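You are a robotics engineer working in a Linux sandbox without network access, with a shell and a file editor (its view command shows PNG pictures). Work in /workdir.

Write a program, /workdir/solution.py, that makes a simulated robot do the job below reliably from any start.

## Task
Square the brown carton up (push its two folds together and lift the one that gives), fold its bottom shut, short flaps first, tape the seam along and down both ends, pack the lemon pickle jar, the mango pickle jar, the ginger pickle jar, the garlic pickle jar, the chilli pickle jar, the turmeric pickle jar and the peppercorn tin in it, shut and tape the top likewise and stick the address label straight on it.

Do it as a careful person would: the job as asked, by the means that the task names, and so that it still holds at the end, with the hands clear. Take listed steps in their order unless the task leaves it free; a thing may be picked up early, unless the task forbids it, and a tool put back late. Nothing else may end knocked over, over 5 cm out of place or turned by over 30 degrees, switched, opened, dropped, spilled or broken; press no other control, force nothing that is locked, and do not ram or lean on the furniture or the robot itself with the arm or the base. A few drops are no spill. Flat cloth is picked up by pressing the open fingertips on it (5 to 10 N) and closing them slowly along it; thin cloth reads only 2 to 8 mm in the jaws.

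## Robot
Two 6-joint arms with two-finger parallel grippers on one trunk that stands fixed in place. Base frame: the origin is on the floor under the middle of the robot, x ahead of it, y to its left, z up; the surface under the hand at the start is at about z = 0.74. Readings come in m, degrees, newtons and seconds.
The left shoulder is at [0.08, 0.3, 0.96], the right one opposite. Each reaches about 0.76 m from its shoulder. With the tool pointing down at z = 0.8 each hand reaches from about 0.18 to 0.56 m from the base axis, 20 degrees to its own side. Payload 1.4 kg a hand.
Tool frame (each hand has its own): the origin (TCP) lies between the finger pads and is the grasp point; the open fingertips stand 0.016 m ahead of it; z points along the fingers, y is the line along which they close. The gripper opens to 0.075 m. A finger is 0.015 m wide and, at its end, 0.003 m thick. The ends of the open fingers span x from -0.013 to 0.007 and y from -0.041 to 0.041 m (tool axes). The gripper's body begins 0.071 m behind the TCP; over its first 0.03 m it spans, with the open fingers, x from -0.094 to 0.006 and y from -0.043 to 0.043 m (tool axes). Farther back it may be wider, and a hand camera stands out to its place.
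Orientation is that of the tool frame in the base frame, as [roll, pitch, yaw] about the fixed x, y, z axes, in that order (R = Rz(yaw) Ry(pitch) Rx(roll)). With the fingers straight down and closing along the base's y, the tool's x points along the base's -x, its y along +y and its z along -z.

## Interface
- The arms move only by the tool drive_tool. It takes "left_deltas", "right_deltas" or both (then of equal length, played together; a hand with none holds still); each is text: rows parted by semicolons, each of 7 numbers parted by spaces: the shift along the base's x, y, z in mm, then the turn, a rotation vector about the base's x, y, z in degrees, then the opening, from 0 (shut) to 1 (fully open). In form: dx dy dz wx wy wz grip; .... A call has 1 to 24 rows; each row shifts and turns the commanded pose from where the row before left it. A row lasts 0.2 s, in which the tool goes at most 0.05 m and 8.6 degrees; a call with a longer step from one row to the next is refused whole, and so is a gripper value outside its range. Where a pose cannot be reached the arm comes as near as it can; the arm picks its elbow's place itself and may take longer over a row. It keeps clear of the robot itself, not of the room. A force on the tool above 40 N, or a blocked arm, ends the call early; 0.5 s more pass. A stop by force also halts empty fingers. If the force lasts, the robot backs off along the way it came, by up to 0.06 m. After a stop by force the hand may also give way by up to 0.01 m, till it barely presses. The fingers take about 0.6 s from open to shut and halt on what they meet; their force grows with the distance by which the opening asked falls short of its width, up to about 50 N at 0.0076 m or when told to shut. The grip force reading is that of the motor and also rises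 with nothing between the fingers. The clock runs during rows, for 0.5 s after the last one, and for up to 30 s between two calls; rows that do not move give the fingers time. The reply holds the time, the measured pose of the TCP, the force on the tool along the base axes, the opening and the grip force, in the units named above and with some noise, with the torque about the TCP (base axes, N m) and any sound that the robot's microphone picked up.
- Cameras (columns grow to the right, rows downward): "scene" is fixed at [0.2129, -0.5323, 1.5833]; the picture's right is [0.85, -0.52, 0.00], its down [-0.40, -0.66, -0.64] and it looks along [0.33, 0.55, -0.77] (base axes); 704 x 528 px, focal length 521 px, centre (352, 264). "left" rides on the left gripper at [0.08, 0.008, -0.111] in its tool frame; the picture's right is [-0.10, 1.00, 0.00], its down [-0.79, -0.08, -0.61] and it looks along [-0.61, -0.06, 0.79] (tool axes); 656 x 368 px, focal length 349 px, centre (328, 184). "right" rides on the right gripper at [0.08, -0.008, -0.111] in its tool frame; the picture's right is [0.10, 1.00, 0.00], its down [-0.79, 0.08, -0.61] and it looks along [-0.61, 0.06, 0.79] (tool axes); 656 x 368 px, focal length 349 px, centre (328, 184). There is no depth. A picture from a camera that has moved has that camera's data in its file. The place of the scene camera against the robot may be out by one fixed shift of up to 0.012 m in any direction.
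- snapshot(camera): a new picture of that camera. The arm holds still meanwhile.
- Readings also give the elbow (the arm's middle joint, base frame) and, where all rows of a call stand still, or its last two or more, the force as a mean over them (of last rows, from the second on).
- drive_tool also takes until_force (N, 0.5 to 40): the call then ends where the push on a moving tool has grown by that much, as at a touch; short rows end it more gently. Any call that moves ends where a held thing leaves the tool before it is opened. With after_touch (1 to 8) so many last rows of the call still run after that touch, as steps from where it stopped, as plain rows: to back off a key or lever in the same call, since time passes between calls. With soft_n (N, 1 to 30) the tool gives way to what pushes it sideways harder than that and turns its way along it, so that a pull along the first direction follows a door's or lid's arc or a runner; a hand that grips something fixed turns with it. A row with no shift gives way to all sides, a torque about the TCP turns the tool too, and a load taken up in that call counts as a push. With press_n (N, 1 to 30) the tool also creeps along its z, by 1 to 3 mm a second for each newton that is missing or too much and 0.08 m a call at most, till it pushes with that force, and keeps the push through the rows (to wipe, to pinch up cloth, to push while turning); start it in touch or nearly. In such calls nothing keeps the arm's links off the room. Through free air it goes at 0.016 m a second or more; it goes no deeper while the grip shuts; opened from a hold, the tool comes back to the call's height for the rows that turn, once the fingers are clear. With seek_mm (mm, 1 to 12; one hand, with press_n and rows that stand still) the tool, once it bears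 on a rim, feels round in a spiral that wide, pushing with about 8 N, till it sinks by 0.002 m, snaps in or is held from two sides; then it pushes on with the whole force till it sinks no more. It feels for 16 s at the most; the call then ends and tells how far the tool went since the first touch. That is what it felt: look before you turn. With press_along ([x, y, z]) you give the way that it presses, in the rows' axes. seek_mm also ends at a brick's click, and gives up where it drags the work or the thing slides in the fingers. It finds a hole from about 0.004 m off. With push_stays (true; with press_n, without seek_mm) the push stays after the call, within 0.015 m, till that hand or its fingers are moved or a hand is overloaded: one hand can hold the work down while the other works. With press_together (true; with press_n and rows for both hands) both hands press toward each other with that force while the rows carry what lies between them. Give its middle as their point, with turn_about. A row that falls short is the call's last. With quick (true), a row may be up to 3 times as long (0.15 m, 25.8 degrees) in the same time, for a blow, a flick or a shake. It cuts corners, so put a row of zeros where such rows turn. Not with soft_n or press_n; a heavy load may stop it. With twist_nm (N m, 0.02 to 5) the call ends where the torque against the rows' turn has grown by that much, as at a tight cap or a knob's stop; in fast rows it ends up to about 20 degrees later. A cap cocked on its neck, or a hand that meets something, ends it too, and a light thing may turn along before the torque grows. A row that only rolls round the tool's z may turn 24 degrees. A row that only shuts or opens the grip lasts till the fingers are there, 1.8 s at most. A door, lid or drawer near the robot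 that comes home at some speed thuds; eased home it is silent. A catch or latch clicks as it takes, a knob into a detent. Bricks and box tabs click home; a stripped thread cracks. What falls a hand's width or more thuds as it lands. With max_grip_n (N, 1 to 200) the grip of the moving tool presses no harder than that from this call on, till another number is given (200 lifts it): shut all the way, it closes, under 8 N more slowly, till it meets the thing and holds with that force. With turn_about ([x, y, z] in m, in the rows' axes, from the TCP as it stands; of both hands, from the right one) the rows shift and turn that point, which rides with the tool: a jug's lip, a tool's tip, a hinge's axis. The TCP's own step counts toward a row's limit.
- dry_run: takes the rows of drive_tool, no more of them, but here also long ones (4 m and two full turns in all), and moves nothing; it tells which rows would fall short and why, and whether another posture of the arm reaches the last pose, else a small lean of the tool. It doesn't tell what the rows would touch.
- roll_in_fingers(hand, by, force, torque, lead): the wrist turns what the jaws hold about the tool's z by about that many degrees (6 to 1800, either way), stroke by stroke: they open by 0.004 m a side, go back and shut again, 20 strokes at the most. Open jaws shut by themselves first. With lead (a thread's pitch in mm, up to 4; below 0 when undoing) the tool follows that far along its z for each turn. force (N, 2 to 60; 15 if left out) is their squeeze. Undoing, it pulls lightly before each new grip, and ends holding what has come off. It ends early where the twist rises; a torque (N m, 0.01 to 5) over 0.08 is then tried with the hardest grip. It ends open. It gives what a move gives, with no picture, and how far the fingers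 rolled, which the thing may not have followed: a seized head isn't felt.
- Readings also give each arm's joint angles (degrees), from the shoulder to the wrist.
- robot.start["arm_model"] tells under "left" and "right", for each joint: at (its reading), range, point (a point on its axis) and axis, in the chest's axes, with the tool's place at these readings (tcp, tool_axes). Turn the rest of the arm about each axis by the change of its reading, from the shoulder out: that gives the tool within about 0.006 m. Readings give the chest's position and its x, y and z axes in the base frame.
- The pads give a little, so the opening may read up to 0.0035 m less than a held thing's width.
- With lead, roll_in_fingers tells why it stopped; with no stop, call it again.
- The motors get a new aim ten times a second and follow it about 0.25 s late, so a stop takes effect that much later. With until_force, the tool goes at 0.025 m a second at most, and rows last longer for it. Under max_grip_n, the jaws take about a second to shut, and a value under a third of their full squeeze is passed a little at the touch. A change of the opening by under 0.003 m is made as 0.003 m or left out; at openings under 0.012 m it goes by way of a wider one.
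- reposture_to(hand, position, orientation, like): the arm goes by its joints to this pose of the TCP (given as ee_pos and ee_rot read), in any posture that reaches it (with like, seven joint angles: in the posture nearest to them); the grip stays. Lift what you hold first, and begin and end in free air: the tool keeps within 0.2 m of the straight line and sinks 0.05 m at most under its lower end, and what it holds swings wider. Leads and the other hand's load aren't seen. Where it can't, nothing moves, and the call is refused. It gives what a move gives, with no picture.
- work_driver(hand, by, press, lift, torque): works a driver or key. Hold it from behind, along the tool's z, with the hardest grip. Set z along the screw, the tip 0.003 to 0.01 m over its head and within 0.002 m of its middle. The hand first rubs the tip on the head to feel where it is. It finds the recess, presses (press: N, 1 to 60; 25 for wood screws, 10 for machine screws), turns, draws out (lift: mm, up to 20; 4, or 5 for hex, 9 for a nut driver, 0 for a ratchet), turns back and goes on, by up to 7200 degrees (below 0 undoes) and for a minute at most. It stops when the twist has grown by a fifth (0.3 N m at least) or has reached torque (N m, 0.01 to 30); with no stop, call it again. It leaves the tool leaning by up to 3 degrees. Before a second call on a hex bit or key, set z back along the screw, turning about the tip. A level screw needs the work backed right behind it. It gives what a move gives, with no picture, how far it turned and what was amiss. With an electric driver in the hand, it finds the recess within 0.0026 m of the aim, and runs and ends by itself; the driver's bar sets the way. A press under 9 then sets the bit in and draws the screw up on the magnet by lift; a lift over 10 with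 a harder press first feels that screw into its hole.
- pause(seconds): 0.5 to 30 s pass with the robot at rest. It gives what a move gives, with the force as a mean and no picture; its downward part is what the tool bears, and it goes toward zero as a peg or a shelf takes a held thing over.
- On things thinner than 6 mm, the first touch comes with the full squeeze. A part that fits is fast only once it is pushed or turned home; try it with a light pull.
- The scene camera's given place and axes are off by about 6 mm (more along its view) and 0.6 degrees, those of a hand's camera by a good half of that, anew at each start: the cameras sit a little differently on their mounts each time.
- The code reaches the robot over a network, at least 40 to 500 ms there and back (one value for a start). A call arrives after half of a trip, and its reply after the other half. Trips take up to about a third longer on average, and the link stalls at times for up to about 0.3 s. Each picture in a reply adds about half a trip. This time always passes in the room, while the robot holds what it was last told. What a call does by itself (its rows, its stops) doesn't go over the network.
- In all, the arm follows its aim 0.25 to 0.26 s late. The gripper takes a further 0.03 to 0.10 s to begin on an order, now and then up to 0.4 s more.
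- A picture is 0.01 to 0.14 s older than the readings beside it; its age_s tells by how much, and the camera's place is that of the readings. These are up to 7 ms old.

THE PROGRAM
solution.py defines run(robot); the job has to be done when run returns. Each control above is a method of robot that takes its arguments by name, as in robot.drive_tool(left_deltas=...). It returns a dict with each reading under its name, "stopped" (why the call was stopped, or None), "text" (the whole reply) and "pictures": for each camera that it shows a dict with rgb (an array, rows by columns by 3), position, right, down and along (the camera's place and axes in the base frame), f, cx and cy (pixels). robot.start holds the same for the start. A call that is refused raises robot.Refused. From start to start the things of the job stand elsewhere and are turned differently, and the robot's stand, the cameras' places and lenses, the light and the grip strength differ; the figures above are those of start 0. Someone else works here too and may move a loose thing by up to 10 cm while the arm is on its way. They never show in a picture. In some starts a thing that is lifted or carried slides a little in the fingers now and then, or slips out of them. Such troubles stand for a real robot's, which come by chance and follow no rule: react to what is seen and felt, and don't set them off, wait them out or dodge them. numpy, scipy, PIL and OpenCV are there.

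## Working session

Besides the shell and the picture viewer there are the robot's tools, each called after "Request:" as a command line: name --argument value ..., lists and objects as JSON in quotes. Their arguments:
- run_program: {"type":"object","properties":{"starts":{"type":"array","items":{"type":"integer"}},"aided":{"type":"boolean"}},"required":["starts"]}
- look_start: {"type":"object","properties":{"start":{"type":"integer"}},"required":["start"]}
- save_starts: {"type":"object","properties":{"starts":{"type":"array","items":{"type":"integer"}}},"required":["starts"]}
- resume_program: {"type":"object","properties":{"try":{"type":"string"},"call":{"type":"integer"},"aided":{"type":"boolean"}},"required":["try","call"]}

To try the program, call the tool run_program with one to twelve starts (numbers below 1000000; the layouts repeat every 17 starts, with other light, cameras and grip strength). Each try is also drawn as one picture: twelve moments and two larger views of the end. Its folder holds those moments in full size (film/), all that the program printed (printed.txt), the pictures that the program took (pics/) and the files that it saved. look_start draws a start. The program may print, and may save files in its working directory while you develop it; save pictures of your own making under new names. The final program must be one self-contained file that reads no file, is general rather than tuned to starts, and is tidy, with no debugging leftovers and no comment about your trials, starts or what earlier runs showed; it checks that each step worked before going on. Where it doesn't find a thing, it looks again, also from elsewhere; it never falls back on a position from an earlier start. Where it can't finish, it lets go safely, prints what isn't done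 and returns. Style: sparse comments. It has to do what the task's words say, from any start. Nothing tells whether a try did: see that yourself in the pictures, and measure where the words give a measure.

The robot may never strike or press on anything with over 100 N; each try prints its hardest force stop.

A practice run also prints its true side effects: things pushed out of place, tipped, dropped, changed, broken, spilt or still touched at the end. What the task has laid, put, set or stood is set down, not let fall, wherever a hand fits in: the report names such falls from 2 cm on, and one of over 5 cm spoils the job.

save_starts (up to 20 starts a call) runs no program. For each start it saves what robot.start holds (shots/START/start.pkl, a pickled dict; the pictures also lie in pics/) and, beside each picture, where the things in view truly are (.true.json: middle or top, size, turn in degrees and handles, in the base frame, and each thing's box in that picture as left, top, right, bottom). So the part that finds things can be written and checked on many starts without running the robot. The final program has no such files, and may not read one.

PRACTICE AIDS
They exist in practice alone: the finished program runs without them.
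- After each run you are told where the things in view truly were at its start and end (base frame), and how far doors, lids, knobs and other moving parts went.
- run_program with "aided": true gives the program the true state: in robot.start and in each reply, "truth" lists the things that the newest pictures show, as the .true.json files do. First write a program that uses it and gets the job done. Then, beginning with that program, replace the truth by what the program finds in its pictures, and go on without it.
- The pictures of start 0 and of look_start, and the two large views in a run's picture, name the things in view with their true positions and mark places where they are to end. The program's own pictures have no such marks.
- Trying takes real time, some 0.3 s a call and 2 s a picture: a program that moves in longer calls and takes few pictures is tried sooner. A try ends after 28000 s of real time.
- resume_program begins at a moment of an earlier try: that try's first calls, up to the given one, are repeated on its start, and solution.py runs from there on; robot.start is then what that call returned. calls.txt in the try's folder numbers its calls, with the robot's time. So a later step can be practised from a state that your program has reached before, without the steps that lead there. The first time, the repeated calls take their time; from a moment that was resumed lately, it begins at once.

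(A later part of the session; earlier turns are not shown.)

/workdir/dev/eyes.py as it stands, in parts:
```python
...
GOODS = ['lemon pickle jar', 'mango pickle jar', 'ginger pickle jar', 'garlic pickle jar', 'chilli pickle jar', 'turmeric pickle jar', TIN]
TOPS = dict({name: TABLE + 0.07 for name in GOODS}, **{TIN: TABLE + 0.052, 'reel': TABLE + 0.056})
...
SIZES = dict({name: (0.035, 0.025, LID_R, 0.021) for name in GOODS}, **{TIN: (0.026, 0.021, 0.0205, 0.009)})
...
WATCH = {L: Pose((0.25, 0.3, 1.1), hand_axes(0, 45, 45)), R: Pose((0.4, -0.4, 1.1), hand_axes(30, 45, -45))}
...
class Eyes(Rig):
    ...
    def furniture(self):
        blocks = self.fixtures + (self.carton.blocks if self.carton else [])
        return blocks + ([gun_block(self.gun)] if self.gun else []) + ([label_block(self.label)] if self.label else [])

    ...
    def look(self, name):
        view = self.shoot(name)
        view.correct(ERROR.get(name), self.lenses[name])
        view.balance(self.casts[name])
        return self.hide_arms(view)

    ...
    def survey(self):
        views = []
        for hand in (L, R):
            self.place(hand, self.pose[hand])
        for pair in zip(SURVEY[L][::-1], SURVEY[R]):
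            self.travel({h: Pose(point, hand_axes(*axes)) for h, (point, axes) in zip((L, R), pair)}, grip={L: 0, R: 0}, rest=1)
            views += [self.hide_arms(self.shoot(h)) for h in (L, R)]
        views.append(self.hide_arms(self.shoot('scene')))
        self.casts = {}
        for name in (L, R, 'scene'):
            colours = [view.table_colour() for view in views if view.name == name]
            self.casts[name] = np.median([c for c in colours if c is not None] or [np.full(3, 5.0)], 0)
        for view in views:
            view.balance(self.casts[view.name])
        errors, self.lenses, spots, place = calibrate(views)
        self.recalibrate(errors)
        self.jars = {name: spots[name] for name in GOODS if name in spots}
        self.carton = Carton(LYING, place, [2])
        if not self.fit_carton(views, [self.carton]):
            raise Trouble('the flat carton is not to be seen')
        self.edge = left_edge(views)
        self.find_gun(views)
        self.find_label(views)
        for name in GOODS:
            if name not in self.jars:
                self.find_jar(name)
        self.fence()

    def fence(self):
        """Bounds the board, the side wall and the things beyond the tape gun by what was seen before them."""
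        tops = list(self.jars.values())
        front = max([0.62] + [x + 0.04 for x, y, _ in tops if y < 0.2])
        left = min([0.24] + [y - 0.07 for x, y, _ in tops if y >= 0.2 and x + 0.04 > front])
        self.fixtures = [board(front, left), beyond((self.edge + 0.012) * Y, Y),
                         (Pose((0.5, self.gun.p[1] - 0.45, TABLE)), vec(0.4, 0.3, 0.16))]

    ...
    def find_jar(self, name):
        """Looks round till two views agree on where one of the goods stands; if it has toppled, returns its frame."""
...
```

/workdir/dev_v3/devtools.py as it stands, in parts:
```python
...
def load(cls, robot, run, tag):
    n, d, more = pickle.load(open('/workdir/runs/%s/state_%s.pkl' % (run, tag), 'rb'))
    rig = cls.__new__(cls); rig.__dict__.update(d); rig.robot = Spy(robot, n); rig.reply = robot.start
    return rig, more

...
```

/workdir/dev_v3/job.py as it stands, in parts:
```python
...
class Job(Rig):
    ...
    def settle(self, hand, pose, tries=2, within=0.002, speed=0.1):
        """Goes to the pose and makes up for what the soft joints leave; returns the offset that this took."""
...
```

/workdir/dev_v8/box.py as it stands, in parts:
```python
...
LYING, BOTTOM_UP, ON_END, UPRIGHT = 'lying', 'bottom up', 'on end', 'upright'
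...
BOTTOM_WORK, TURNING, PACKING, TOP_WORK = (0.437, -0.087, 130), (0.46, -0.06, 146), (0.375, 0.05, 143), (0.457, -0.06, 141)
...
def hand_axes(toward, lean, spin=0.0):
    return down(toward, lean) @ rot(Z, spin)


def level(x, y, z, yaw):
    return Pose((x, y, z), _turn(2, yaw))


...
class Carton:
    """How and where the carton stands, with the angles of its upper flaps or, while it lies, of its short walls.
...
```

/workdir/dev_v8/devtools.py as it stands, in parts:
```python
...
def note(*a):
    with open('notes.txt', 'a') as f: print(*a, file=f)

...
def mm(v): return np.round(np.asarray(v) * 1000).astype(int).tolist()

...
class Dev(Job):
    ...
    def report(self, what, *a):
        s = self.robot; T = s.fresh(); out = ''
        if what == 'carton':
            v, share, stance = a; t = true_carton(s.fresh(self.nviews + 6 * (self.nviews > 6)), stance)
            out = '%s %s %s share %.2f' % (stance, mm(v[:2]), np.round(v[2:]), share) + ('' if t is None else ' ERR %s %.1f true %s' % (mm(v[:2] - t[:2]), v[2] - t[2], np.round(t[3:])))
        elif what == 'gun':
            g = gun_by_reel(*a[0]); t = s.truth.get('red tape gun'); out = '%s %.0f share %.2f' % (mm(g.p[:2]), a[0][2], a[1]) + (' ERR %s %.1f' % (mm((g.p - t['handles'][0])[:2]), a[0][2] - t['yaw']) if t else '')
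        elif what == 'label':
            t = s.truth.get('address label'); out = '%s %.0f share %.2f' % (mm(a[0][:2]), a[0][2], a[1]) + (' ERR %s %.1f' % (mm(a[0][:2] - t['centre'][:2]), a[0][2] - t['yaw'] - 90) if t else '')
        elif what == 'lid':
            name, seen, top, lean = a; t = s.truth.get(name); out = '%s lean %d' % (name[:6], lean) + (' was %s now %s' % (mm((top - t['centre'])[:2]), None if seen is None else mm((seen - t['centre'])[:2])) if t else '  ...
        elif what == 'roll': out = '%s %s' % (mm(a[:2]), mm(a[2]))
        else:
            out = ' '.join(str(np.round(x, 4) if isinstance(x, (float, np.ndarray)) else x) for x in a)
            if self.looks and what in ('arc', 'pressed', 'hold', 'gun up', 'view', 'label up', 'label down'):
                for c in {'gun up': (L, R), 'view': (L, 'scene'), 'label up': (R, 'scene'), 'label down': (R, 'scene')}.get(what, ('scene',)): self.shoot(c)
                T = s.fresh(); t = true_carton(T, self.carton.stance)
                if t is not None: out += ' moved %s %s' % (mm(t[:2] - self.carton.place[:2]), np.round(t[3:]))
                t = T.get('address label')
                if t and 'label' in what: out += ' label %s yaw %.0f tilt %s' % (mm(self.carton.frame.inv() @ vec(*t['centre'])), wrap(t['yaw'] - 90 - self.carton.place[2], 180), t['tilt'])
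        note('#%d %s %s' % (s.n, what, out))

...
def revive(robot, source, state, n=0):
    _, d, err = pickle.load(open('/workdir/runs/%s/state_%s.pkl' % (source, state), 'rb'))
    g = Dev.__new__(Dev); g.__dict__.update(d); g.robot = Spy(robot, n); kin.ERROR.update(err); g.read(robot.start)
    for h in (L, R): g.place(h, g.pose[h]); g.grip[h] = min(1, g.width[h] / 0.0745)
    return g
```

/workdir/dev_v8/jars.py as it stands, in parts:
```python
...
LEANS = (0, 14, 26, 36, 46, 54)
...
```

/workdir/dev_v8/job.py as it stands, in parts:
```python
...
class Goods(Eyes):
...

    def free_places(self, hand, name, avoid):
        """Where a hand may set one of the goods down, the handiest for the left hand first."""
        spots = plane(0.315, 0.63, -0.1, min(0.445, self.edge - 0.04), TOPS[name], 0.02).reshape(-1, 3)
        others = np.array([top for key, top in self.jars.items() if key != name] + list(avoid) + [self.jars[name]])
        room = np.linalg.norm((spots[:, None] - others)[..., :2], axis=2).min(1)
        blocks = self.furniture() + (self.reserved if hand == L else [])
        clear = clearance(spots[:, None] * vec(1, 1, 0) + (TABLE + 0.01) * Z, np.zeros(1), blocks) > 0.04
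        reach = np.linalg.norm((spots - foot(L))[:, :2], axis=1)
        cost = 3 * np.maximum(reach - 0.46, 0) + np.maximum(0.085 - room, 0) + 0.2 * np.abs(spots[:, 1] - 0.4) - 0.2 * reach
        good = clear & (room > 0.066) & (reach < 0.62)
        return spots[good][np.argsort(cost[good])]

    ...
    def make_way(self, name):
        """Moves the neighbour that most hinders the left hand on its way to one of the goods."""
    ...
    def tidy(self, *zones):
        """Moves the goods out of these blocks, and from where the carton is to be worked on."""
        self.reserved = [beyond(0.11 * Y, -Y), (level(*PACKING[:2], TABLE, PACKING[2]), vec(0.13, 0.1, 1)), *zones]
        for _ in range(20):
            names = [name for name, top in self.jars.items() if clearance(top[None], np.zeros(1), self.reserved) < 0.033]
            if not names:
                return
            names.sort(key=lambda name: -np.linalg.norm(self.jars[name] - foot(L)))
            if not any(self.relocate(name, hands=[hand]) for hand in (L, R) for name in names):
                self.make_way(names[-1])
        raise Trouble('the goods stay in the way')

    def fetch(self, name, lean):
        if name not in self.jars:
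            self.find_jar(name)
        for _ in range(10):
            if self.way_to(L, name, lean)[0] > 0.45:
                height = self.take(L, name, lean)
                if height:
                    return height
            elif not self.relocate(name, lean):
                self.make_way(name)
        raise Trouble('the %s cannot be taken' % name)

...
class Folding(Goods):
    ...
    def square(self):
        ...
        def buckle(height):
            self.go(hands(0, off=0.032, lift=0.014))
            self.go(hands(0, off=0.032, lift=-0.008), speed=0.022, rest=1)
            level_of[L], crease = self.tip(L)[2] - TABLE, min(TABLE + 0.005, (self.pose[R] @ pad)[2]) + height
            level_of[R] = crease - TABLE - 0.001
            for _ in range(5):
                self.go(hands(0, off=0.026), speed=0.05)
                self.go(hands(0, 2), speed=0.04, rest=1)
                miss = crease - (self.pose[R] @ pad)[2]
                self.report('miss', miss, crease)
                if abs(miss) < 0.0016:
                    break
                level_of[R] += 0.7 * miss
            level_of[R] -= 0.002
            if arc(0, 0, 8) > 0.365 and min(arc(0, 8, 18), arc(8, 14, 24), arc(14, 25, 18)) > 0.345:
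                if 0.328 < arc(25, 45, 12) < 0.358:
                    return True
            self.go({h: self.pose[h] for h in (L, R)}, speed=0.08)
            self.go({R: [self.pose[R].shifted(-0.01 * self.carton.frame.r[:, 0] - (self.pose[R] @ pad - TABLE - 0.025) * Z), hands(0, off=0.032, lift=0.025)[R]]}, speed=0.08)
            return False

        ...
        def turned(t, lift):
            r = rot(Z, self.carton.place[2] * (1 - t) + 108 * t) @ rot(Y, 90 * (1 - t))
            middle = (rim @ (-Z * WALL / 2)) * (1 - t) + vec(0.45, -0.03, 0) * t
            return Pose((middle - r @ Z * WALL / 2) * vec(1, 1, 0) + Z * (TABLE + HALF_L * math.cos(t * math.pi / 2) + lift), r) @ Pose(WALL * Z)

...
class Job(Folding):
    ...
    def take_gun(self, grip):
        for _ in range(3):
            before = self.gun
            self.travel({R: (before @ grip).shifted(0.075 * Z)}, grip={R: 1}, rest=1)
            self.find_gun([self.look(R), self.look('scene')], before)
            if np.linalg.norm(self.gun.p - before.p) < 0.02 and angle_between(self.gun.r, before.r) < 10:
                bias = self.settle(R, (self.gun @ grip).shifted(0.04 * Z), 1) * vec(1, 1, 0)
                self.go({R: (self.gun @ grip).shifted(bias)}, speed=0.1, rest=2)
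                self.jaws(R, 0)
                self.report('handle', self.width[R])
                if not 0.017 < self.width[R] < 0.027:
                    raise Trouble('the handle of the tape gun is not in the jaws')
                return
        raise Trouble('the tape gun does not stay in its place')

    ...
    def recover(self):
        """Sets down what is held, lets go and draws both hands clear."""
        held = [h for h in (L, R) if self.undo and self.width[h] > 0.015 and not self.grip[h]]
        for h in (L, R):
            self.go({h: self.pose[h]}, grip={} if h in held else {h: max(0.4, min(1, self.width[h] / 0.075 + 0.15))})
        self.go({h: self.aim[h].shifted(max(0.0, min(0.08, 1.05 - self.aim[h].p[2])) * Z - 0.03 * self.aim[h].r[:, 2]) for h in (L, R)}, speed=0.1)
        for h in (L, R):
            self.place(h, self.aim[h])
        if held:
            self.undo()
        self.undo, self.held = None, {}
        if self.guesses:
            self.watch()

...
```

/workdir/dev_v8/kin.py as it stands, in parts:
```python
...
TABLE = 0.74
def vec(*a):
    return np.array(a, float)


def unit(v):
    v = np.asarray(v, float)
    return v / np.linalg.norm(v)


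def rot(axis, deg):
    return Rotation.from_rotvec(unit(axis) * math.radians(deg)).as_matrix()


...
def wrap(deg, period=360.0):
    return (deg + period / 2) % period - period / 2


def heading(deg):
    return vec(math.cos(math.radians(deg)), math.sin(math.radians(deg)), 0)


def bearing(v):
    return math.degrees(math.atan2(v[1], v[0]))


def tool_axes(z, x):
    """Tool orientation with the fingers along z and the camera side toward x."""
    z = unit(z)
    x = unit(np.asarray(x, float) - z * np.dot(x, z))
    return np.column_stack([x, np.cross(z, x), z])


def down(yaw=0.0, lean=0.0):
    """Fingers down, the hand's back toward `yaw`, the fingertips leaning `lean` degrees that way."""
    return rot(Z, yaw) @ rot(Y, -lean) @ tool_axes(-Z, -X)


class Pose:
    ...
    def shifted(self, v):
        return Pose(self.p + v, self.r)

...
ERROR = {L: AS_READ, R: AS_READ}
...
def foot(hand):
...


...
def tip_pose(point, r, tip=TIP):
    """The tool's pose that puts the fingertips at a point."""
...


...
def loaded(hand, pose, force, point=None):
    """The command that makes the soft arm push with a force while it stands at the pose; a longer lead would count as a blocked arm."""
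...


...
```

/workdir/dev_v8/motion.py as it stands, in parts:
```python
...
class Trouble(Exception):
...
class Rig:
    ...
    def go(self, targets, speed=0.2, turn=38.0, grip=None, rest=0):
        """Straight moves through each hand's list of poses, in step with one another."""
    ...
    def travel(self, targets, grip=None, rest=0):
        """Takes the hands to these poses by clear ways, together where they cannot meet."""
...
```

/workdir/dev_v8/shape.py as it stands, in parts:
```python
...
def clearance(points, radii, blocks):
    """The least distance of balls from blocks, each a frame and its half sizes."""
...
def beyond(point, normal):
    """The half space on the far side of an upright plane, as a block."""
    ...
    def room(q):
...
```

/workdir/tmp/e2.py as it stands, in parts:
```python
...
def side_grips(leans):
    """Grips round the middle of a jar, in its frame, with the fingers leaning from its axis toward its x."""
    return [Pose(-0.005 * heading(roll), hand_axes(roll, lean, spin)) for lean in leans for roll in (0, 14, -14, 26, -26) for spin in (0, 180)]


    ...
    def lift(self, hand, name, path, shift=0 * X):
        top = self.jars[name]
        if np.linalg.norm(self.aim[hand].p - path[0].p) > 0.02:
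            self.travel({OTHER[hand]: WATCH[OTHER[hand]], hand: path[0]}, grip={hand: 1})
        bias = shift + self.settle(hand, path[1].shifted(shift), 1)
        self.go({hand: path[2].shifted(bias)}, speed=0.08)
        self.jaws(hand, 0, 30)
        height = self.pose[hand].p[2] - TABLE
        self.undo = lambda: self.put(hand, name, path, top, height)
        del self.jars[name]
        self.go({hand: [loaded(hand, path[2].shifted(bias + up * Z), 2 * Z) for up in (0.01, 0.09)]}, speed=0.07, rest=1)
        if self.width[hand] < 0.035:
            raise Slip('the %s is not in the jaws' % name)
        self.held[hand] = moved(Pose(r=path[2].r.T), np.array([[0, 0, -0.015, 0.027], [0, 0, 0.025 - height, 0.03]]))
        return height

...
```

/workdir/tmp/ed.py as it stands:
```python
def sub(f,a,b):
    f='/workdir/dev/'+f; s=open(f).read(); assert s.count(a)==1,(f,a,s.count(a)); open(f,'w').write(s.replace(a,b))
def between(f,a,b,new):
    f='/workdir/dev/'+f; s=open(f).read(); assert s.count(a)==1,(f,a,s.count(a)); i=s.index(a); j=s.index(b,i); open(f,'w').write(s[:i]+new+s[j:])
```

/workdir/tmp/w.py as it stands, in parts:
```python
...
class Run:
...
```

```bash
cd /workdir/tmp; sed -i "s/raise Slip(/raise Trouble(/" e2.py; cat >> e2.py <<'E'
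sub('job.py','''    def free_places(''','''    def stand_again(self, name, frame):
        """Stands a toppled jar up or, failing a grip for that, lays it down the right way round; False if there is no room."""
        others, blocks = [top for key, top in self.jars.items() if key != name], self.furniture()
        half, radius = SIZES[name][:2]

        def way(hand, low):
            path = [low.shifted(up * Z - back * low.r[:, 2]) for up, back in ((0.07, 0.04), (0.025, 0.03), (0, 0))]
            return path if roominess(hand, path, others, blocks, 0.4) > 0.4 else None

        def goals(hand, upright):
            for top, turn in itertools.product(self.free_places(hand, name, ())[:60:3], (0, 35, -35, 70, -70, 90, -90)):
                x, y, toward = *top[:2], bearing(top - foot(L)) + turn
                side = Pose((x, y, TABLE + radius), tool_axes(-heading(toward), -Z))
                if upright or any(way(L, side @ grip) for grip in side_grips([45])[:2]):
                    yield top, level(x, y, TABLE + half, toward) if upright else side

        for upright, leans in ((True, (45, 35, 55)), (False, (75, 90, 105, 120, 135))):
            for hand, grip in itertools.product((L, R), side_grips(leans)):
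                path = way(hand, frame @ grip)
                for top, goal in goals(hand, upright) if path else ():
                    down_again = way(hand, goal @ grip)
                    if down_again:
                        above = self.lift(hand, name, path) - radius - grip.p @ frame.r[2]
                        self.put(hand, name, down_again, top, down_again[2].p[2] - TABLE + above)
                        return True
        return False

    def locate(self, name):
        for _ in range(6):
            frame = self.find_jar(name)
            if frame is None:
                return
            self.jars[name] = vec(*frame.p[:2], TOPS[name])
            if not self.stand_again(name, frame):
                self.make_way(name)
        raise Trouble('the %s cannot be stood up again' % name)

    def free_places(''')
sub('job.py','''        for _ in range(20):
            names = [name for name, top in self.jars''','''        for name in GOODS:
            if name not in self.jars and name not in self.packed:
                self.locate(name)
        for _ in range(20):
            names = [name for name, top in self.jars''')
sub('job.py','''        if name not in self.jars:
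            self.find_jar(name)
        for _ in range(10):''','''        for _ in range(10):''')
sub('eyes.py','''        for name in GOODS:
            if name not in self.jars:
                self.find_jar(name)
        self.fence()''','''        for name in GOODS:
            if name not in self.jars:
                self.find_jar(name)
        self.fence()''')
sub('job.py','''        for _ in range(3):
            try:
                step(self)''','''        for _ in range(5):
            try:
                step(self)''')
sub('devtools.py',"        elif what == 'roll':","""        elif what == 'lying':
            t = s.truth.get(a[0]); out = '%s merit %.0f at %s lid %.0f' % (a[0][:6], a[1], mm(a[2].p[:2]), bearing(a[2].r[:, 2])) + (' ERR %s %.0f tilt %s' % (mm((a[2].p - t['centre'])[:2]), wrap(bearing(a[2].r[:, 2]) - t['yaw'] - 90, 180), t['tilt']) if t else '')
        elif what == 'roll':""")
E
python e2.py; cat > ly4.py <<'E'
from w import *
import job
class Done(Exception): pass
class G(Job):
    def __init__(s): pass
    def lift(s,hand,name,path): s.got=(hand,path); return path[2].p[2]-TABLE
    def put(s,hand,name,path,top,h): s.up=abs(h-0.035)<0.002 and 0 or h; raise Done
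r=Run('094_start0'); n,d,err=pickle.load(open('/workdir/runs/094_start0/state_8.pkl','rb')); ERROR.update(err)
g=G(); g.__dict__.update(d); g.edge=0.5; g.carton=Carton(UPRIGHT,PACKING); g.reserved=[beyond(0.11 * Y, -Y), (level(*PACKING[:2], TABLE, PACKING[2]), vec(0.13, 0.1, 1))]
name=GOODS[0]
for y in (0.46,0.38,0.3,0.22,0.14):
    line='y %.2f '%y
    for x in (0.27,0.35,0.43,0.51,0.57,0.63):
        for yaw in range(0,360,45):
            g.jars={name:vec(x,y,0.81)}
            if clearance(vec(x,y,0.765)[None],np.zeros(1),g.furniture()[:])<0.025: line+=' '; continue
            try: g.stand_again(name,Pose((x,y,0.765),tool_axes(heading(yaw),-Z))); line+='.'
            except Done: line+=('S' if g.up>0.033 else 'r') if g.got[0]==L else 'R'
        line+='|'
    print(line,flush=True)
E
time OMP_NUM_THREADS=1 python ly4.py
```

```text
y 0.46 ..rr..SS|..rr.SSS|..r..SS.|..r..SS.|..r..SS.|.....SS.|
y 0.38 SrrrrrSS|rrrrSSSS|rrrrSSSr|rrrrSSSr|rrrrSSSr|rr..SS..|
y 0.30 SSrrrrrr|rSrSSSrS|rrSSSrrr|rrSSSSSr|rr.SSS.r|rr.SSS.r|
y 0.22 .SS..rr.|.SS..rr.|rrSSrrrr|rrSSSrrr|rrSSSrrr|r...S...|
y 0.14 ........|        |        |..SS..rr|r.SSr.rr|r...S...|
real	0m11.816s
user	0m11.696s
sys	0m0.076s
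```

```bash
cd /workdir/tmp; cat > e3.py <<'E'
from ed import *
sub('jars.py',"""    return [Pose(-0.005 * heading(roll), hand_axes(roll, lean, spin)) for lean in leans for roll in (0, 14, -14, 26, -26) for spin in (0, 180)]""",
"""    ways = itertools.product((0, 14, -14, 26, -26, 36, -36), leans, (0, 180))
    return [Pose(-(0.005 + 0.00015 * abs(roll)) * heading(roll), hand_axes(roll, lean, spin)) for roll, lean, spin in ways]""")
sub('job.py',"""        for upright, leans in ((True, (45, 35, 55)), (False, (75, 90, 105, 120, 135))):
            for hand, grip in itertools.product((L, R), side_grips(leans)):
                path = way(hand, frame @ grip)
                for top, goal in goals(hand, upright) if path else ():""","""        for skew, leans in itertools.product((0, 18, -18), ((45, 35, 55), (70, 90, 110, 125, 140))):
            for hand, grip in itertools.product((L, R), side_grips(leans)):
                path = way(hand, frame.turned(rot(Z, skew)) @ grip)
                for top, goal in goals(hand, leans[0] < 60) if path else ():""")
sub('job.py',"roominess(hand, path, others, blocks, 0.4) > 0.4","roominess(hand, path, others, blocks) > 0.2")
E
python e3.py; time OMP_NUM_THREADS=1 python ly4.py
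```

```text
y 0.46 rrrrrSSS|rrrrSSSS|rrrrSSSS|rrrrSSSr|rrrrSSSr|rrr.SSS.|
y 0.38 SrrrrrSS|rrrSSSSS|rrrSSSSS|rrrSSSSr|rrrSSSSr|rrrSSSSr|
y 0.30 SSrrrrrS|rSSSSSrS|rrSSSSSr|rrSSSSSr|rrSSSSSr|rrrSSSrr|
y 0.22 SSSrrrrr|SSSSrrrr|rSSSSrrr|rrSSSrrr|rrSSSrrr|r..SS..r|
y 0.14 ........|        |        |rrSSrrrr|rrSSrrrr|r...S...|
real	0m26.203s
user	0m26.080s
sys	0m0.088s
```

```bash
cd /workdir; tail -n2 runs/097_start6/calls.txt runs/097_start11/calls.txt | cut -c1-100; cat > solution.py <<'E'
import sys; sys.path.insert(0,'/workdir/dev')
from devtools import *
def run(robot):
    g=revive(robot,'097_start6',2,99); g.reserved=[beyond(0.11 * Y, -Y)]
    g.travel(WATCH,grip={L:0,R:0}); [g.look(c) for c in (L,R,'scene')]
    T=dict(g.robot.truth); names=[n for n in GOODS if n in T and T[n]['tilt']>45]
    for n in GOODS:
        if n in T: g.jars[n]=vec(*T[n]['centre'][:2],TOPS[n])
    for n in names:
        note('==',n,g.robot.n)
        try: g.locate(n)
        except Trouble as e: note('!!',e); g.recover()
        note(n,g.robot.truth[n])
E
```

```text
==> runs/097_start6/calls.txt <==
98 158.0 s drive_tool
99 158.2 s snapshot

==> runs/097_start11/calls.txt <==
105 141.8 s drive_tool
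106 141.8 s snapshot
```

Request:
resume_program --try "097_start6" --call 99 --aided true

```text
start 6: the program ran to its end; ended at 442 s after 151 calls; force stops 0; side effects: none; picture: runs/098_start6/film.png
truly, at the start (base frame, m): brown carton middle [0.435, 0.03, 0.742], turned -90.0 degrees; lemon pickle jar middle [0.26, 0.24, 0.775], turned -124.0 degrees; brown carton inside top [0.393, 0.03, 0.823], turned -90.0 degrees; mango pickle jar middle [0.376, 0.186, 0.775], turned -51.0 degrees; ginger pickle jar middle [0.609, 0.344, 0.775], turned -44.0 degrees; garlic pickle jar middle [0.402, 0.403, 0.775], turned 85.0 degrees; chilli pickle jar middle [0.565, 0.22, 0.775], turned 149.0 degrees; turmeric pickle jar middle [0.604, 0.131, 0.775], turned -24.0 degrees; peppercorn tin middle [0.643, 0.263, 0.766], turned 78.0 degrees; address label middle [0.65, -0.31, 0.815], turned -90.0 degrees; brown carton back bottom flap middle [0.346, -0.13, 0.751], turned to 0.0 degrees (shut 90.0, open 0.0); brown carton front bottom flap middle [0.346, 0.03, 0.742], turned to 0.0 degrees (shut 90.0, open 0.0); brown carton left bottom flap middle [0.35, 0.06, 0.748], turned to 0.0 degrees (shut 90.0, open 0.0); brown carton right bottom flap middle [0.35, -0.16, 0.745], turned to -0.0 degrees (shut 90.0, open 0.0); brown carton back wall middle [0.435, -0.13, 0.751], turned to 178.0 degrees (shut 90.0, open 0.0); brown carton left wall middle [0.435, 0.06, 0.748], turned to 2.0 degrees (shut 90.0, open 0.0)
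truly, at the end (base frame, m): lemon pickle jar middle [0.482, 0.396, 0.765], turned 175.0 degrees; brown carton inside top [0.394, 0.03, 0.823], turned -90.0 degrees; mango pickle jar middle [0.384, 0.18, 0.775], turned -50.0 degrees; ginger pickle jar middle [0.61, 0.343, 0.775], turned -39.0 degrees; garlic pickle jar middle [0.422, 0.279, 0.775], turned 160.0 degrees; chilli pickle jar middle [0.521, 0.304, 0.775], turned -30.0 degrees; turmeric pickle jar middle [0.609, 0.125, 0.775], turned -20.0 degrees; peppercorn tin middle [0.643, 0.263, 0.766], turned 78.0 degrees; address label middle [0.65, -0.31, 0.815], turned -90.0 degrees; red tape gun middle [0.433, -0.37, 0.769], turned 0.0 degrees; brown carton left bottom flap middle [0.351, 0.061, 0.748], turned to 0.0 degrees (shut 90.0, open 0.0); brown carton left wall middle [0.436, 0.06, 0.748], turned to 2.0 degrees (shut 90.0, open 0.0); brown carton front bottom flap middle [0.347, 0.031, 0.742], turned to 0.0 degrees (shut 90.0, open 0.0); brown carton left top flap middle [0.521, 0.06, 0.748], turned to 0.4 degrees (shut 90.0, open 0.0); brown carton right wall middle [0.435, -0.16, 0.745], turned to 2.0 degrees (shut 90.0, open 0.0); brown carton right bottom flap middle [0.35, -0.159, 0.745], turned to -0.0 degrees (shut 90.0, open 0.0)
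truly, parts that move: brown carton back bottom flap turns from 90 (shut) to 0 (open) degrees: 0 at the start, 0 to 0 on the way, 0 at the end; brown carton front bottom flap turns from 90 (shut) to 0 (open) degrees: 0 at the start, 0 to 0 on the way, 0 at the end; brown carton left bottom flap turns from 90 (shut) to 0 (open) degrees: 0 at the start, 0 to 0 on the way, 0 at the end; brown carton right bottom flap turns from 90 (shut) to 0 (open) degrees: -0 at the start, -0 to -0 on the way, -0 at the end; brown carton back wall turns from 90 (shut) to 0 (open) degrees: 178 at the start, 178 to 178 on the way, 178 at the end; brown carton left wall turns from 90 (shut) to 0 (open) degrees: 2 at the start, 2 to 2 on the way, 2 at the end; brown carton left top flap turns from 90 (shut) to 0 (open) degrees: 0 at the start, 0 to 0.4 on the way, 0.4 at the end; brown carton right wall turns from 90 (shut) to 0 (open) degrees: 2 at the start, 2 to 2 on the way, 2 at the end
```

```bash
cd /workdir; cut -c1-200 runs/098_start6/notes.txt; cut -c1-120 runs/098_start6/moves.txt | head -70
```

```text
== lemon pickle jar 105
#121 lying lemon  merit 116 at [318, 220] lid -30 ERR [-3, 3] 2 tilt 90
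#149 lying lemon  merit 75 at [496, 396] lid -100 ERR [-1, 3] -1 tilt 90
!! stopped in row 5 (left hand): the held thing left the tool; the commanded pose is now the measured one
#171 carton lying [432, 35] [90. -1.] share 0.95 ERR [-3, 5] 0.1 true [2.]
lemon pickle jar {'name': 'lemon pickle jar', 'centre': [0.481, 0.395, 0.765], 'size': [0.05, 0.05, 0.07], 'yaw': 172.0, 'tilt': 90, 'foot_top_z': [0.731, 0.799]}
== garlic pickle jar 171
#187 lying garlic merit 84 at [374, 392] lid -150 ERR [-3, 3] -1 tilt 90
garlic pickle jar {'name': 'garlic pickle jar', 'centre': [0.422, 0.279, 0.775], 'size': [0.05, 0.05, 0.07], 'yaw': 160.0, 'tilt': 0, 'foot_top_z': [0.74, 0.81]}
== chilli pickle jar 205
#221 lying chilli merit 117 at [546, 208] lid -120 ERR [-2, 5] 4 tilt 90
chilli pickle jar {'name': 'chilli pickle jar', 'centre': [0.521, 0.304, 0.775], 'size': [0.05, 0.05, 0.07], 'yaw': -30.0, 'tilt': 0, 'foot_top_z': [0.74, 0.81]}
#102 l tip[263, 296, 1089] miss[0, 2, 1] F[0, 2, 1] w0 r tip[409, -392, 1090] miss[1, 0, 0] F[-1, 0, -1] w0
#106 r tip[410, -392, 1090] miss[0, 0, 0] F[0, -1, -1] w0 l tip[403, 352, 1014] miss[2, -1, 0] F[-3, -1, -3] w0
#109 r tip[410, -392, 1090] miss[0, 1, 1] F[0, 0, -1] w0 l tip[309, 102, 1065] miss[0, 0, 1] F[0, -1, 2] w0
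#113 r tip[410, -392, 1090] miss[0, 1, 0] F[0, 0, 0] w0 l tip[358, 141, 1118] miss[0, 0, 1] F[2, 0, 2] w0
#116 r tip[410, -392, 1090] miss[0, 1, 0] F[0, -1, -1] w0 l tip[449, 190, 965] miss[1, 1, 1] F[-3, -1, -1] w0
#119 r tip[410, -392, 1090] miss[0, 1, 0] F[0, 0, -1] w0 l tip[360, 155, 1067] miss[-1, -1, 0] F[0, 0, -1] w0
#122 r tip[410, -393, 1091] miss[0, 1, 0] F[0, 0, -1] w0 l tip[318, 219, 864] miss[3, 0, 0] F[0, -2, 2] w75
#123 l tip[319, 218, 809] miss[2, 0, 0] F[0, 0, 3] w75
#124 l tip[318, 220, 806] miss[4, -1, 3] F[-3, 0, 0] w75
#125 l tip[319, 220, 752] miss[3, -1, 1] F[1, -1, 2] w75
#126 l tip[319, 220, 752] miss[4, -2, 2] F[-1, 0, 2] w50
#127 l tip[323, 219, 843] miss[1, -1, 3] F[-1, 0, -4] w50
#128 l tip[491, 395, 845] miss[4, 2, 7] F[-8, -2, -2] w50
#129 l tip[489, 395, 764] miss[6, 2, 8] F[-2, -1, -1] w50
#130 l tip[493, 396, 770] miss[6, 3, 9] F[-6, -2, -1] w50
#131 l tip[493, 396, 751] miss[6, 3, 5] F[0, 0, 1] w50
#132 l tip[493, 396, 751] miss[6, 3, 5] F[-2, 0, 1] w75
#133 l tip[496, 397, 863] miss[-1, 0, 1] F[0, 1, -2] w75
#134 r tip[410, -393, 1091] miss[0, 1, -1] F[-1, 0, -1] w0 l tip[405, 351, 1011] miss[0, 1, 4] F[0, 2, -2] w75
#137 r tip[410, -393, 1091] miss[0, 1, -1] F[0, -1, 0] w0 l tip[306, 102, 1064] miss[3, -1, 2] F[0, -2, 2] w75
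#141 r tip[410, -392, 1091] miss[0, 1, -1] F[0, 0, 0] w0 l tip[358, 142, 1118] miss[0, -1, 1] F[2, 0, 1] w75
#144 r tip[410, -393, 1091] miss[0, 1, -1] F[0, 0, 0] w0 l tip[450, 190, 966] miss[0, 0, 0] F[2, 1, 0] w75
#147 r tip[410, -393, 1091] miss[0, 1, -1] F[0, -1, 0] w0 l tip[360, 156, 1068] miss[-2, -1, -1] F[1, 2, 0] w75
#151 r tip[410, -393, 1091] miss[0, 1, -1] F[0, 0, 0] w0 l tip[491, 375, 853] miss[1, 2, 1] F[-5, 2, 0] w75
#152 l tip[492, 383, 801] miss[2, 2, 2] F[0, 0, 1] w75
#153 l tip[493, 384, 801] miss[3, 1, 4] F[0, 0, 0] w75
#154 l tip[496, 405, 758] miss[3, 1, 1] F[0, 0, 1] w75
#155 l tip[496, 405, 756] miss[3, 1, 2] F[2, -1, 4] w49
#156 l tip[501, 407, 813] miss[0, 0, 0] F[0, -1, 1] w32
#157 l tip[501, 407, 813] miss[0, 1, 0] F[-1, 1, 1] w3
#158 r tip[409, -393, 1091] miss[0, 0, 0] F[-2, 3, -4] w30
#159 l tip[496, 387, 913] miss[1, -1, 1] F[0, 1, -3] w0 r tip[392, -404, 1110] miss[0, 1, 3] F[-1, 2, -2] w30
#162 l tip[494, 405, 855] miss[3, 0, 1] F[-2, 0, 2] w0
#163 l tip[501, 409, 793] miss[-3, -4, -16] F[-3, 0, 6] w0
#164 l tip[502, 412, 791] miss[-7, -9, -28] F[-2, 1, 8] w0
#165 l tip[519, 409, 790] miss[-24, -6, -50] F[-2, 0, 12] w0
#166 l tip[510, 411, 790] miss[-15, -9, -50] F[-2, -1, 12] w75
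#167 l tip[494, 379, 858] miss[-1, -2, -3] F[0, 1, -2] w75
#168 l tip[265, 297, 1090] miss[-2, 1, 0] F[1, -2, 3] w0 r tip[407, -391, 1087] miss[3, 0, 3] F[1, -2, 2] w0
#172 r tip[407, -391, 1087] miss[3, 0, 3] F[1, -2, 2] w0 l tip[403, 351, 1013] miss[1, 1, 1] F[-5, -1, -4] w0
#175 r tip[407, -391, 1087] miss[3, -1, 3] F[0, -1, 1] w0 l tip[308, 101, 1063] miss[1, 1, 4] F[0, -2, 1] w0
#179 r tip[407, -391, 1087] miss[3, -1, 4] F[1, -2, 0] w0 l tip[358, 141, 1117] miss[1, 0, 2] F[1, 0, 0] w0
#182 r tip[407, -391, 1087] miss[3, -1, 4] F[0, -2, 2] w0 l tip[450, 190, 964] miss[0, 1, 3] F[-5, -1, -1] w0
#185 r tip[407, -391, 1087] miss[3, -1, 4] F[0, -2, 1] w0 l tip[361, 154, 1067] miss[-3, 1, 0] F[3, 0, 1] w0
#188 r tip[407, -391, 1086] miss[3, -1, 4] F[1, -1, 1] w0 l tip[361, 382, 859] miss[0, 2, 0] F[2, -1, 2] w75
#189 l tip[364, 385, 805] miss[3, 3, 2] F[-2, -2, 3] w75
#190 l tip[370, 389, 808] miss[0, 2, 0] F[1, -1, 1] w75
#191 l tip[386, 400, 762] miss[2, 1, 0] F[-2, -2, 3] w75
#192 l tip[389, 400, 762] miss[-1, 1, 0] F[0, 0, 0] w50
#193 l tip[388, 400, 851] miss[6, 3, 9] F[0, -1, -4] w50
#194 l tip[413, 273, 853] miss[5, -2, 9] F[-3, -2, -1] w50
#195 l tip[412, 272, 773] miss[6, -1, 10] F[-2, 0, 0] w50
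#196 l tip[417, 274, 780] miss[5, -4, 11] F[-1, 1, -5] w50
#197 l tip[420, 275, 760] miss[2, -5, 8] F[0, 0, 1] w50
#198 l tip[421, 274, 762] miss[2, -3, 6] F[-2, -1, 1] w75
#199 l tip[408, 303, 858] miss[0, 0, 1] F[0, -1, -2] w75
#200 r tip[407, -391, 1086] miss[3, -1, 4] F[0, -1, 1] w0 l tip[404, 353, 1014] miss[0, -1, 0] F[-3, 0, -3] w75
#203 r tip[407, -391, 1086] miss[3, -1, 4] F[0, -1, 0] w0 l tip[308, 101, 1065] miss[1, 0, 2] F[1, 0, -1] w75
#206 r tip[407, -391, 1086] miss[3, -1, 4] F[1, -1, 1] w0 l tip[403, 350, 1015] miss[1, 2, -1] F[0, 1, 0] w75
#209 r tip[407, -391, 1086] miss[3, -1, 4] F[0, -1, 0] w0 l tip[310, 103, 1064] miss[-1, -2, 2] F[2, -2, 1] w75
#213 r tip[407, -391, 1086] miss[3, -1, 4] F[2, -1, 0] w0 l tip[358, 141, 1122] miss[0, 0, -3] F[-2, 0, -3] w75
#216 r tip[407, -391, 1086] miss[3, -1, 4] F[0, 0, 0] w0 l tip[448, 191, 965] miss[2, 0, 2] F[1, 0, 0] w75
#219 r tip[407, -390, 1086] miss[3, -1, 4] F[0, -1, 1] w0 l tip[362, 154, 1068] miss[-3, 1, -1] F[4, -1, 3] w75
#223 r tip[407, -390, 1086] miss[3, -1, 4] F[1, 0, 1] w0 l tip[535, 193, 853] miss[2, -1, 2] F[-6, 5, 1] w75
#224 l tip[537, 197, 800] miss[3, 1, 2] F[-2, 1, 3] w75
#225 l tip[540, 197, 802] miss[3, 1, 3] F[-7, 5, 2] w75
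#226 l tip[550, 212, 764] miss[3, 4, -5] F[-5, 1, 6] w74
#227 l tip[553, 212, 763] miss[0, 4, -5] F[-4, 0, 4] w49
#228 l tip[553, 216, 848] miss[4, 2, 12] F[0, 0, -3] w49
#229 l tip[516, 309, 863] miss[4, 3, 9] F[1, -1, -3] w49
```

```bash
cd /workdir/tmp; python - <<'E'
from ed import *
sub('job.py','''        held = [h for h in (L, R) if self.undo and self.width[h] > 0.015 and not self.grip[h]]
''','''        self.go({h: self.pose[h] for h in (L, R)}, rest=2)
        held = [h for h in (L, R) if self.undo and self.width[h] > 0.015 and not self.grip[h]]
''')
sub('job.py','''        for h in (L, R):
            self.go({h: self.pose[h]}, grip={} if h in held else {h: max(0.4, min(1, self.width[h] / 0.075 + 0.15))})
''','''        self.go({h: self.aim[h] for h in (L, R)}, grip={h: np.clip(self.width[h] / 0.075 + 0.15, 0.4, 1) for h in (L, R) if h not in held})
''')
E
cd ..; sed -i "s/'097_start6',2,99/'097_start11',2,106/" solution.py
```

```text
(no output)
```

Request:
resume_program --try "097_start11" --call 106 --aided true

```text
start 11: the program ran to its end; ended at 723 s after 361 calls; force stops 0; side effects: none; picture: runs/099_start11/film.png
truly, at the start (base frame, m): lemon pickle jar middle [0.309, 0.192, 0.775], turned -137.0 degrees; brown carton inside top [0.434, 0.013, 0.824], turned -101.0 degrees; mango pickle jar middle [0.397, 0.37, 0.775], turned -34.0 degrees; ginger pickle jar middle [0.48, 0.359, 0.775], turned 13.0 degrees; garlic pickle jar middle [0.606, 0.123, 0.775], turned -96.0 degrees; chilli pickle jar middle [0.637, -0.006, 0.775], turned 4.0 degrees; turmeric pickle jar middle [0.67, 0.308, 0.775], turned -163.0 degrees; peppercorn tin middle [0.465, 0.23, 0.766], turned 60.0 degrees; address label middle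 [0.646, -0.319, 0.815], turned -100.0 degrees; red tape gun middle [0.434, -0.42, 0.769], turned 0.0 degrees; brown carton left bottom flap middle [0.397, 0.051, 0.748], turned to 0.0 degrees (shut 90.0, open 0.0); lemon half middle [0.435, -0.635, 0.757], turned -90.0 degrees; lemon coaster middle [0.435, -0.635, 0.743], turned -90.0 degrees; brown carton front bottom flap middle [0.388, 0.022, 0.742], turned to -0.0 degrees (shut 90.0, open 0.0); brown carton right bottom flap middle [0.357, -0.166, 0.745], turned to -0.0 degrees (shut 90.0, open 0.0); slatted press cage middle [0.345, -0.7, 0.768], turned -90.0 degrees
truly, at the end (base frame, m): brown carton middle [0.473, 0.006, 0.742], turned -100.0 degrees; lemon pickle jar middle [0.476, 0.347, 0.775], turned 58.0 degrees; brown carton inside top [0.432, 0.013, 0.823], turned -100.0 degrees; mango pickle jar middle [0.398, 0.369, 0.775], turned -37.0 degrees; ginger pickle jar middle [0.315, 0.406, 0.775], turned -116.0 degrees; garlic pickle jar middle [0.651, 0.147, 0.765], turned -21.0 degrees; chilli pickle jar middle [0.434, 0.44, 0.775], turned 82.0 degrees; turmeric pickle jar middle [0.438, 0.264, 0.775], turned -109.0 degrees; peppercorn tin middle [0.499, 0.405, 0.766], turned 114.0 degrees; address label middle [0.646, -0.319, 0.815], turned -100.0 degrees; red tape gun middle [0.434, -0.42, 0.769], turned 0.0 degrees; brown carton right wall middle [0.441, -0.181, 0.745], turned to 2.0 degrees (shut 90.0, open 0.0); lemon half middle [0.435, -0.635, 0.757], turned -90.0 degrees; brown carton right bottom flap middle [0.357, -0.167, 0.745], turned to -0.0 degrees (shut 90.0, open 0.0); brown carton right top flap middle [0.524, -0.196, 0.745], turned to 0.2 degrees (shut 90.0, open 0.0); lemon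 coaster middle [0.435, -0.635, 0.743], turned -90.0 degrees
truly, parts that move: brown carton left bottom flap turns from 90 (shut) to 0 (open) degrees: 0 at the start, 0 to 0 on the way, 0 at the end; brown carton front bottom flap turns from 90 (shut) to 0 (open) degrees: -0 at the start, -0 to -0 on the way, 0 at the end; brown carton right bottom flap turns from 90 (shut) to 0 (open) degrees: -0 at the start, -0 to -0 on the way, -0 at the end; brown carton left wall turns from 90 (shut) to 0 (open) degrees: 2 at the start, 2 to 2 on the way, 2 at the end; brown carton back bottom flap turns from 90 (shut) to 0 (open) degrees: 0 at the start, 0 to 0 on the way, 0 at the end; brown carton back wall turns from 90 (shut) to 0 (open) degrees: 178 at the start, 178 to 178 on the way, 178 at the end; brown carton left top flap turns from 90 (shut) to 0 (open) degrees: 0 at the start, 0 to 0.5 on the way, 0.2 at the end; brown carton front top flap turns from 90 (shut) to 0 (open) degrees: -0 at the start, -0.1 to -0 on the way, -0 at the end
```

```bash
cd /workdir; cut -c1-200 runs/099_start11/notes.txt
```

```text
== lemon pickle jar 112
#128 lying lemon  merit 107 at [300, 98] lid -90 ERR [-3, -2] 3 tilt 90
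lemon pickle jar {'name': 'lemon pickle jar', 'centre': [0.518, 0.282, 0.775], 'size': [0.05, 0.05, 0.07], 'yaw': -10.0, 'tilt': 0, 'foot_top_z': [0.74, 0.81]}
== ginger pickle jar 150
#166 lying ginger merit 87 at [452, 344] lid -150 ERR [2, -1] 0 tilt 90
#194 lying ginger merit 99 at [500, 398] lid 70 ERR [-1, -3] 4 tilt 90
#222 lying ginger merit 134 at [412, 280] lid 80 ERR [-1, 0] -5 tilt 90
#250 lying ginger merit 91 at [494, 400] lid -130 ERR [2, -2] 2 tilt 90
ginger pickle jar {'name': 'ginger pickle jar', 'centre': [0.315, 0.406, 0.775], 'size': [0.05, 0.05, 0.07], 'yaw': -116.0, 'tilt': 0, 'foot_top_z': [0.74, 0.81]}
== garlic pickle jar 278
#294 lying garlic merit 137 at [650, 146] lid 70 ERR [-1, -1] 1 tilt 90
#297 lid pepper lean 0 was [0, -1] now [-1, 1]
#324 lying garlic merit 132 at [652, 144] lid 70 ERR [1, -3] 1 tilt 90
#327 lid lemon  lean 0 was [-9, -22] now None
#354 lying garlic merit 134 at [652, 144] lid 70 ERR [1, -3] 1 tilt 90
#357 lid lemon  lean 0 was [0, -1] now [1, -1]
#384 lying garlic merit 133 at [652, 144] lid 70 ERR [1, -3] 1 tilt 90
#387 lid turmer lean 36 was [-6, -4] now [-2, -2]
#414 lying garlic merit 126 at [652, 144] lid 70 ERR [1, -3] 1 tilt 90
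#417 lid turmer lean 0 was [2, -1] now [2, -1]
#444 lying garlic merit 130 at [648, 144] lid 60 ERR [-3, -3] -9 tilt 90
#447 lid chilli lean 46 was [0, 0] now [-2, -2]
!! the garlic pickle jar cannot be stood up again
#467 carton lying [469, 4] [80.  2.] share 0.97 ERR [-4, -2] -0.1 true [2.]
garlic pickle jar {'name': 'garlic pickle jar', 'centre': [0.651, 0.147, 0.765], 'size': [0.05, 0.05, 0.07], 'yaw': -21.0, 'tilt': 90, 'foot_top_z': [0.738, 0.792]}
```

```bash
cd /workdir/tmp; python - <<'E'
from ed import *
between('job.py','        def goals(hand, upright):','        for skew, leans','''        def goals(hand, upright):
            turns = (0, 35, -35, 70, -70, 90, -90) if upright else (90, -90, 110, -110, 75, -75)
            for top, turn in itertools.product(self.free_places(hand, name, ())[::3][:40], turns):
                x, y, toward = *top[:2], bearing(top - foot(L)) + turn
                side = Pose((x, y, TABLE + radius), tool_axes(-heading(toward), -Z))
                if upright or all(way(L, side.turned(rot(Z, slip)) @ side_grips([45])[0]) for slip in (-10, 10)):
                    yield top, level(x, y, TABLE + half, toward) if upright else side

''')
between('job.py','    def locate(self','    def free_places(','''    def rake(self, name, frame):
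        """Rolls a toppled jar a little toward the open table under the fingertips; False if there is no room."""
        others = [top for key, top in self.jars.items() if key != name]
        crest, way = frame.p + (SIZES[name][1] - 0.003) * Z, (vec(0.43, 0.3, 0) - frame.p) * vec(1, 1, 0)
        for lean in LEANS if np.linalg.norm(way) > 0.08 else ():
            axes = down(bearing(crest - foot(L)), lean)
            path = [tip_pose(crest + along * unit(way) + up * Z, axes) for along, up in ((-0.016, 0.04), (-0.016, 0), (0.025, 0), (0.025, 0.04))]
            if roominess(L, path, others, self.furniture()) > 0.2:
                self.travel({L: path[0]}, grip={L: 0.35})
                bias = self.settle(L, path[0], 1)
                self.go({L: [loaded(L, pose.shifted(bias), -force * Z) for pose, force in zip(path[1:], (3, 3, 0))]}, speed=0.04)
                return True
        return False

    def locate(self, name):
        for _ in range(10):
            frame = self.find_jar(name)
            if frame is None:
                return
            self.jars[name] = vec(*frame.p[:2], TOPS[name])
            if not self.stand_again(name, frame) and not self.rake(name, frame):
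                self.make_way(name)
        raise Trouble('the %s cannot be stood up again' % name)

''')
E
OMP_NUM_THREADS=1 python ly4.py; cd ..; cat > solution.py <<'E'
import sys; sys.path.insert(0,'/workdir/dev')
from devtools import *
def run(robot):
    g=revive(robot,'097_start11',2,106); g.reserved=[beyond(0.11 * Y, -Y)]
    g.travel(WATCH,grip={L:0,R:0}); [g.look(c) for c in (L,R,'scene')]
    T=dict(g.robot.truth); names=[n for n in GOODS if n in T and T[n]['tilt']>45]
    for n in GOODS:
        if n in T: g.jars[n]=vec(*T[n]['centre'][:2],TOPS[n])
    for n in names[:0:-1]:
        note('==',n,g.robot.n)
        try: g.locate(n)
        except Trouble as e: note('!!',e); g.recover()
        note(n,g.robot.truth[n])
E
```

```text
y 0.46 rrrrrSSS|rrrrSSSS|r.rrSSSS|rrrrSSSr|r.rrSSSr|r...SSS.|
y 0.38 SrrrrrSS|rrrSSSSS|rrrSSSSS|rrrSSSSr|rrrSSSSr|rrrSSSSr|
y 0.30 SSrrrrrS|rSSSSSrS|rrSSSSSr|rrSSSSSr|rrSSSSSr|rrrSSSrr|
y 0.22 SSSrrrrr|SSSSrrrr|rSSSSrrr|rrSSSrrr|rrSSSrrr|...SS...|
y 0.14 ........|        |        |rrSSrrrr|rrSSrrrr|....S...|
```

Request:
resume_program --try "097_start11" --call 106 --aided true

```text
start 11: the program ran to its end; ended at 427 s after 168 calls; force stops 0; side effects: none; picture: runs/100_start11/film.png
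truly, at the start (base frame, m): lemon pickle jar middle [0.309, 0.192, 0.775], turned -137.0 degrees; brown carton inside top [0.434, 0.013, 0.824], turned -101.0 degrees; mango pickle jar middle [0.397, 0.37, 0.775], turned -34.0 degrees; ginger pickle jar middle [0.48, 0.359, 0.775], turned 13.0 degrees; garlic pickle jar middle [0.606, 0.123, 0.775], turned -96.0 degrees; chilli pickle jar middle [0.637, -0.006, 0.775], turned 4.0 degrees; turmeric pickle jar middle [0.67, 0.308, 0.775], turned -163.0 degrees; peppercorn tin middle [0.465, 0.23, 0.766], turned 60.0 degrees; address label middle [0.646, -0.319, 0.815], turned -100.0 degrees; red tape gun middle [0.434, -0.42, 0.769], turned 0.0 degrees; brown carton left bottom flap middle [0.397, 0.051, 0.748], turned to 0.0 degrees (shut 90.0, open 0.0); lemon half middle [0.435, -0.635, 0.757], turned -90.0 degrees; lemon coaster middle [0.435, -0.635, 0.743], turned -90.0 degrees; brown carton front bottom flap middle [0.388, 0.022, 0.742], turned to -0.0 degrees (shut 90.0, open 0.0); brown carton right bottom flap middle [0.357, -0.166, 0.745], turned to -0.0 degrees (shut 90.0, open 0.0); slatted press cage middle [0.345, -0.7, 0.768], turned -90.0 degrees
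truly, at the end (base frame, m): lemon pickle jar middle [0.303, 0.1, 0.765], turned 177.0 degrees; brown carton inside top [0.434, 0.013, 0.823], turned -101.0 degrees; mango pickle jar middle [0.38, 0.369, 0.765], turned -76.0 degrees; ginger pickle jar middle [0.522, 0.321, 0.775], turned -152.0 degrees; garlic pickle jar middle [0.651, 0.147, 0.765], turned -21.0 degrees; chilli pickle jar middle [0.629, -0.005, 0.775], turned 4.0 degrees; turmeric pickle jar middle [0.67, 0.308, 0.775], turned -163.0 degrees; peppercorn tin middle [0.523, 0.2, 0.766], turned 108.0 degrees; address label middle [0.646, -0.319, 0.815], turned -100.0 degrees; red tape gun middle [0.434, -0.42, 0.769], turned 0.0 degrees; brown carton left bottom flap middle [0.397, 0.051, 0.748], turned to 0.0 degrees (shut 90.0, open 0.0); brown carton front bottom flap middle [0.388, 0.022, 0.742], turned to 0.0 degrees (shut 90.0, open 0.0); brown carton left wall middle [0.481, 0.035, 0.748], turned to 2.0 degrees (shut 90.0, open 0.0); brown carton right wall middle [0.44, -0.181, 0.745], turned to 2.0 degrees (shut 90.0, open 0.0); brown carton left top flap middle [0.564, 0.02, 0.748], turned to 0.2 degrees (shut 90.0, open 0.0); brown carton right bottom flap middle [0.357, -0.166, 0.745], turned to -0.0 degrees (shut 90.0, open 0.0)
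truly, parts that move: brown carton left bottom flap turns from 90 (shut) to 0 (open) degrees: 0 at the start, 0 to 0 on the way, 0 at the end; brown carton front bottom flap turns from 90 (shut) to 0 (open) degrees: -0 at the start, -0 to -0 on the way, 0 at the end; brown carton right bottom flap turns from 90 (shut) to 0 (open) degrees: -0 at the start, -0 to -0 on the way, -0 at the end; brown carton left top flap turns from 90 (shut) to 0 (open) degrees: 0.2 at the start, 0.2 to 0.2 on the way, 0.2 at the end; brown carton front top flap turns from 90 (shut) to 0 (open) degrees: -0 at the start, -0 to -0 on the way, -0 at the end; brown carton left wall turns from 90 (shut) to 0 (open) degrees: 2 at the start, 2 to 2 on the way, 2 at the end; brown carton right wall turns from 90 (shut) to 0 (open) degrees: 2 at the start, 2 to 2 on the way, 2 at the end; brown carton right top flap turns from 90 (shut) to 0 (open) degrees: 0.2 at the start, 0.2 to 0.2 on the way, 0.2 at the end
```

```bash
cd /workdir; cut -c1-200 runs/100_start11/notes.txt
```

```text
== garlic pickle jar 112
#128 lying garlic merit 108 at [652, 144] lid 70 ERR [1, -3] 1 tilt 90
#131 lid pepper lean 0 was [-11, -16] now None
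!! the peppercorn tin is not in the jaws
#145 carton lying [472, 5] [79.  1.] share 0.96 ERR [-3, -1] -0.2 true [2.]
garlic pickle jar {'name': 'garlic pickle jar', 'centre': [0.651, 0.147, 0.765], 'size': [0.05, 0.05, 0.07], 'yaw': -21.0, 'tilt': 90, 'foot_top_z': [0.738, 0.792]}
== ginger pickle jar 145
#161 lying ginger merit 81 at [450, 344] lid -150 ERR [0, -1] 0 tilt 90
#189 lying ginger merit 87 at [494, 418] lid 90 ERR [-2, -2] 0 tilt 90
#217 lying ginger merit 165 at [416, 254] lid 80 ERR [0, 0] -4 tilt 90
#246 lying ginger merit 97 at [492, 398] lid -90 ERR [0, -2] 2 tilt 90
ginger pickle jar {'name': 'ginger pickle jar', 'centre': [0.522, 0.321, 0.775], 'size': [0.05, 0.05, 0.07], 'yaw': -152.0, 'tilt': 0, 'foot_top_z': [0.74, 0.81]}
```

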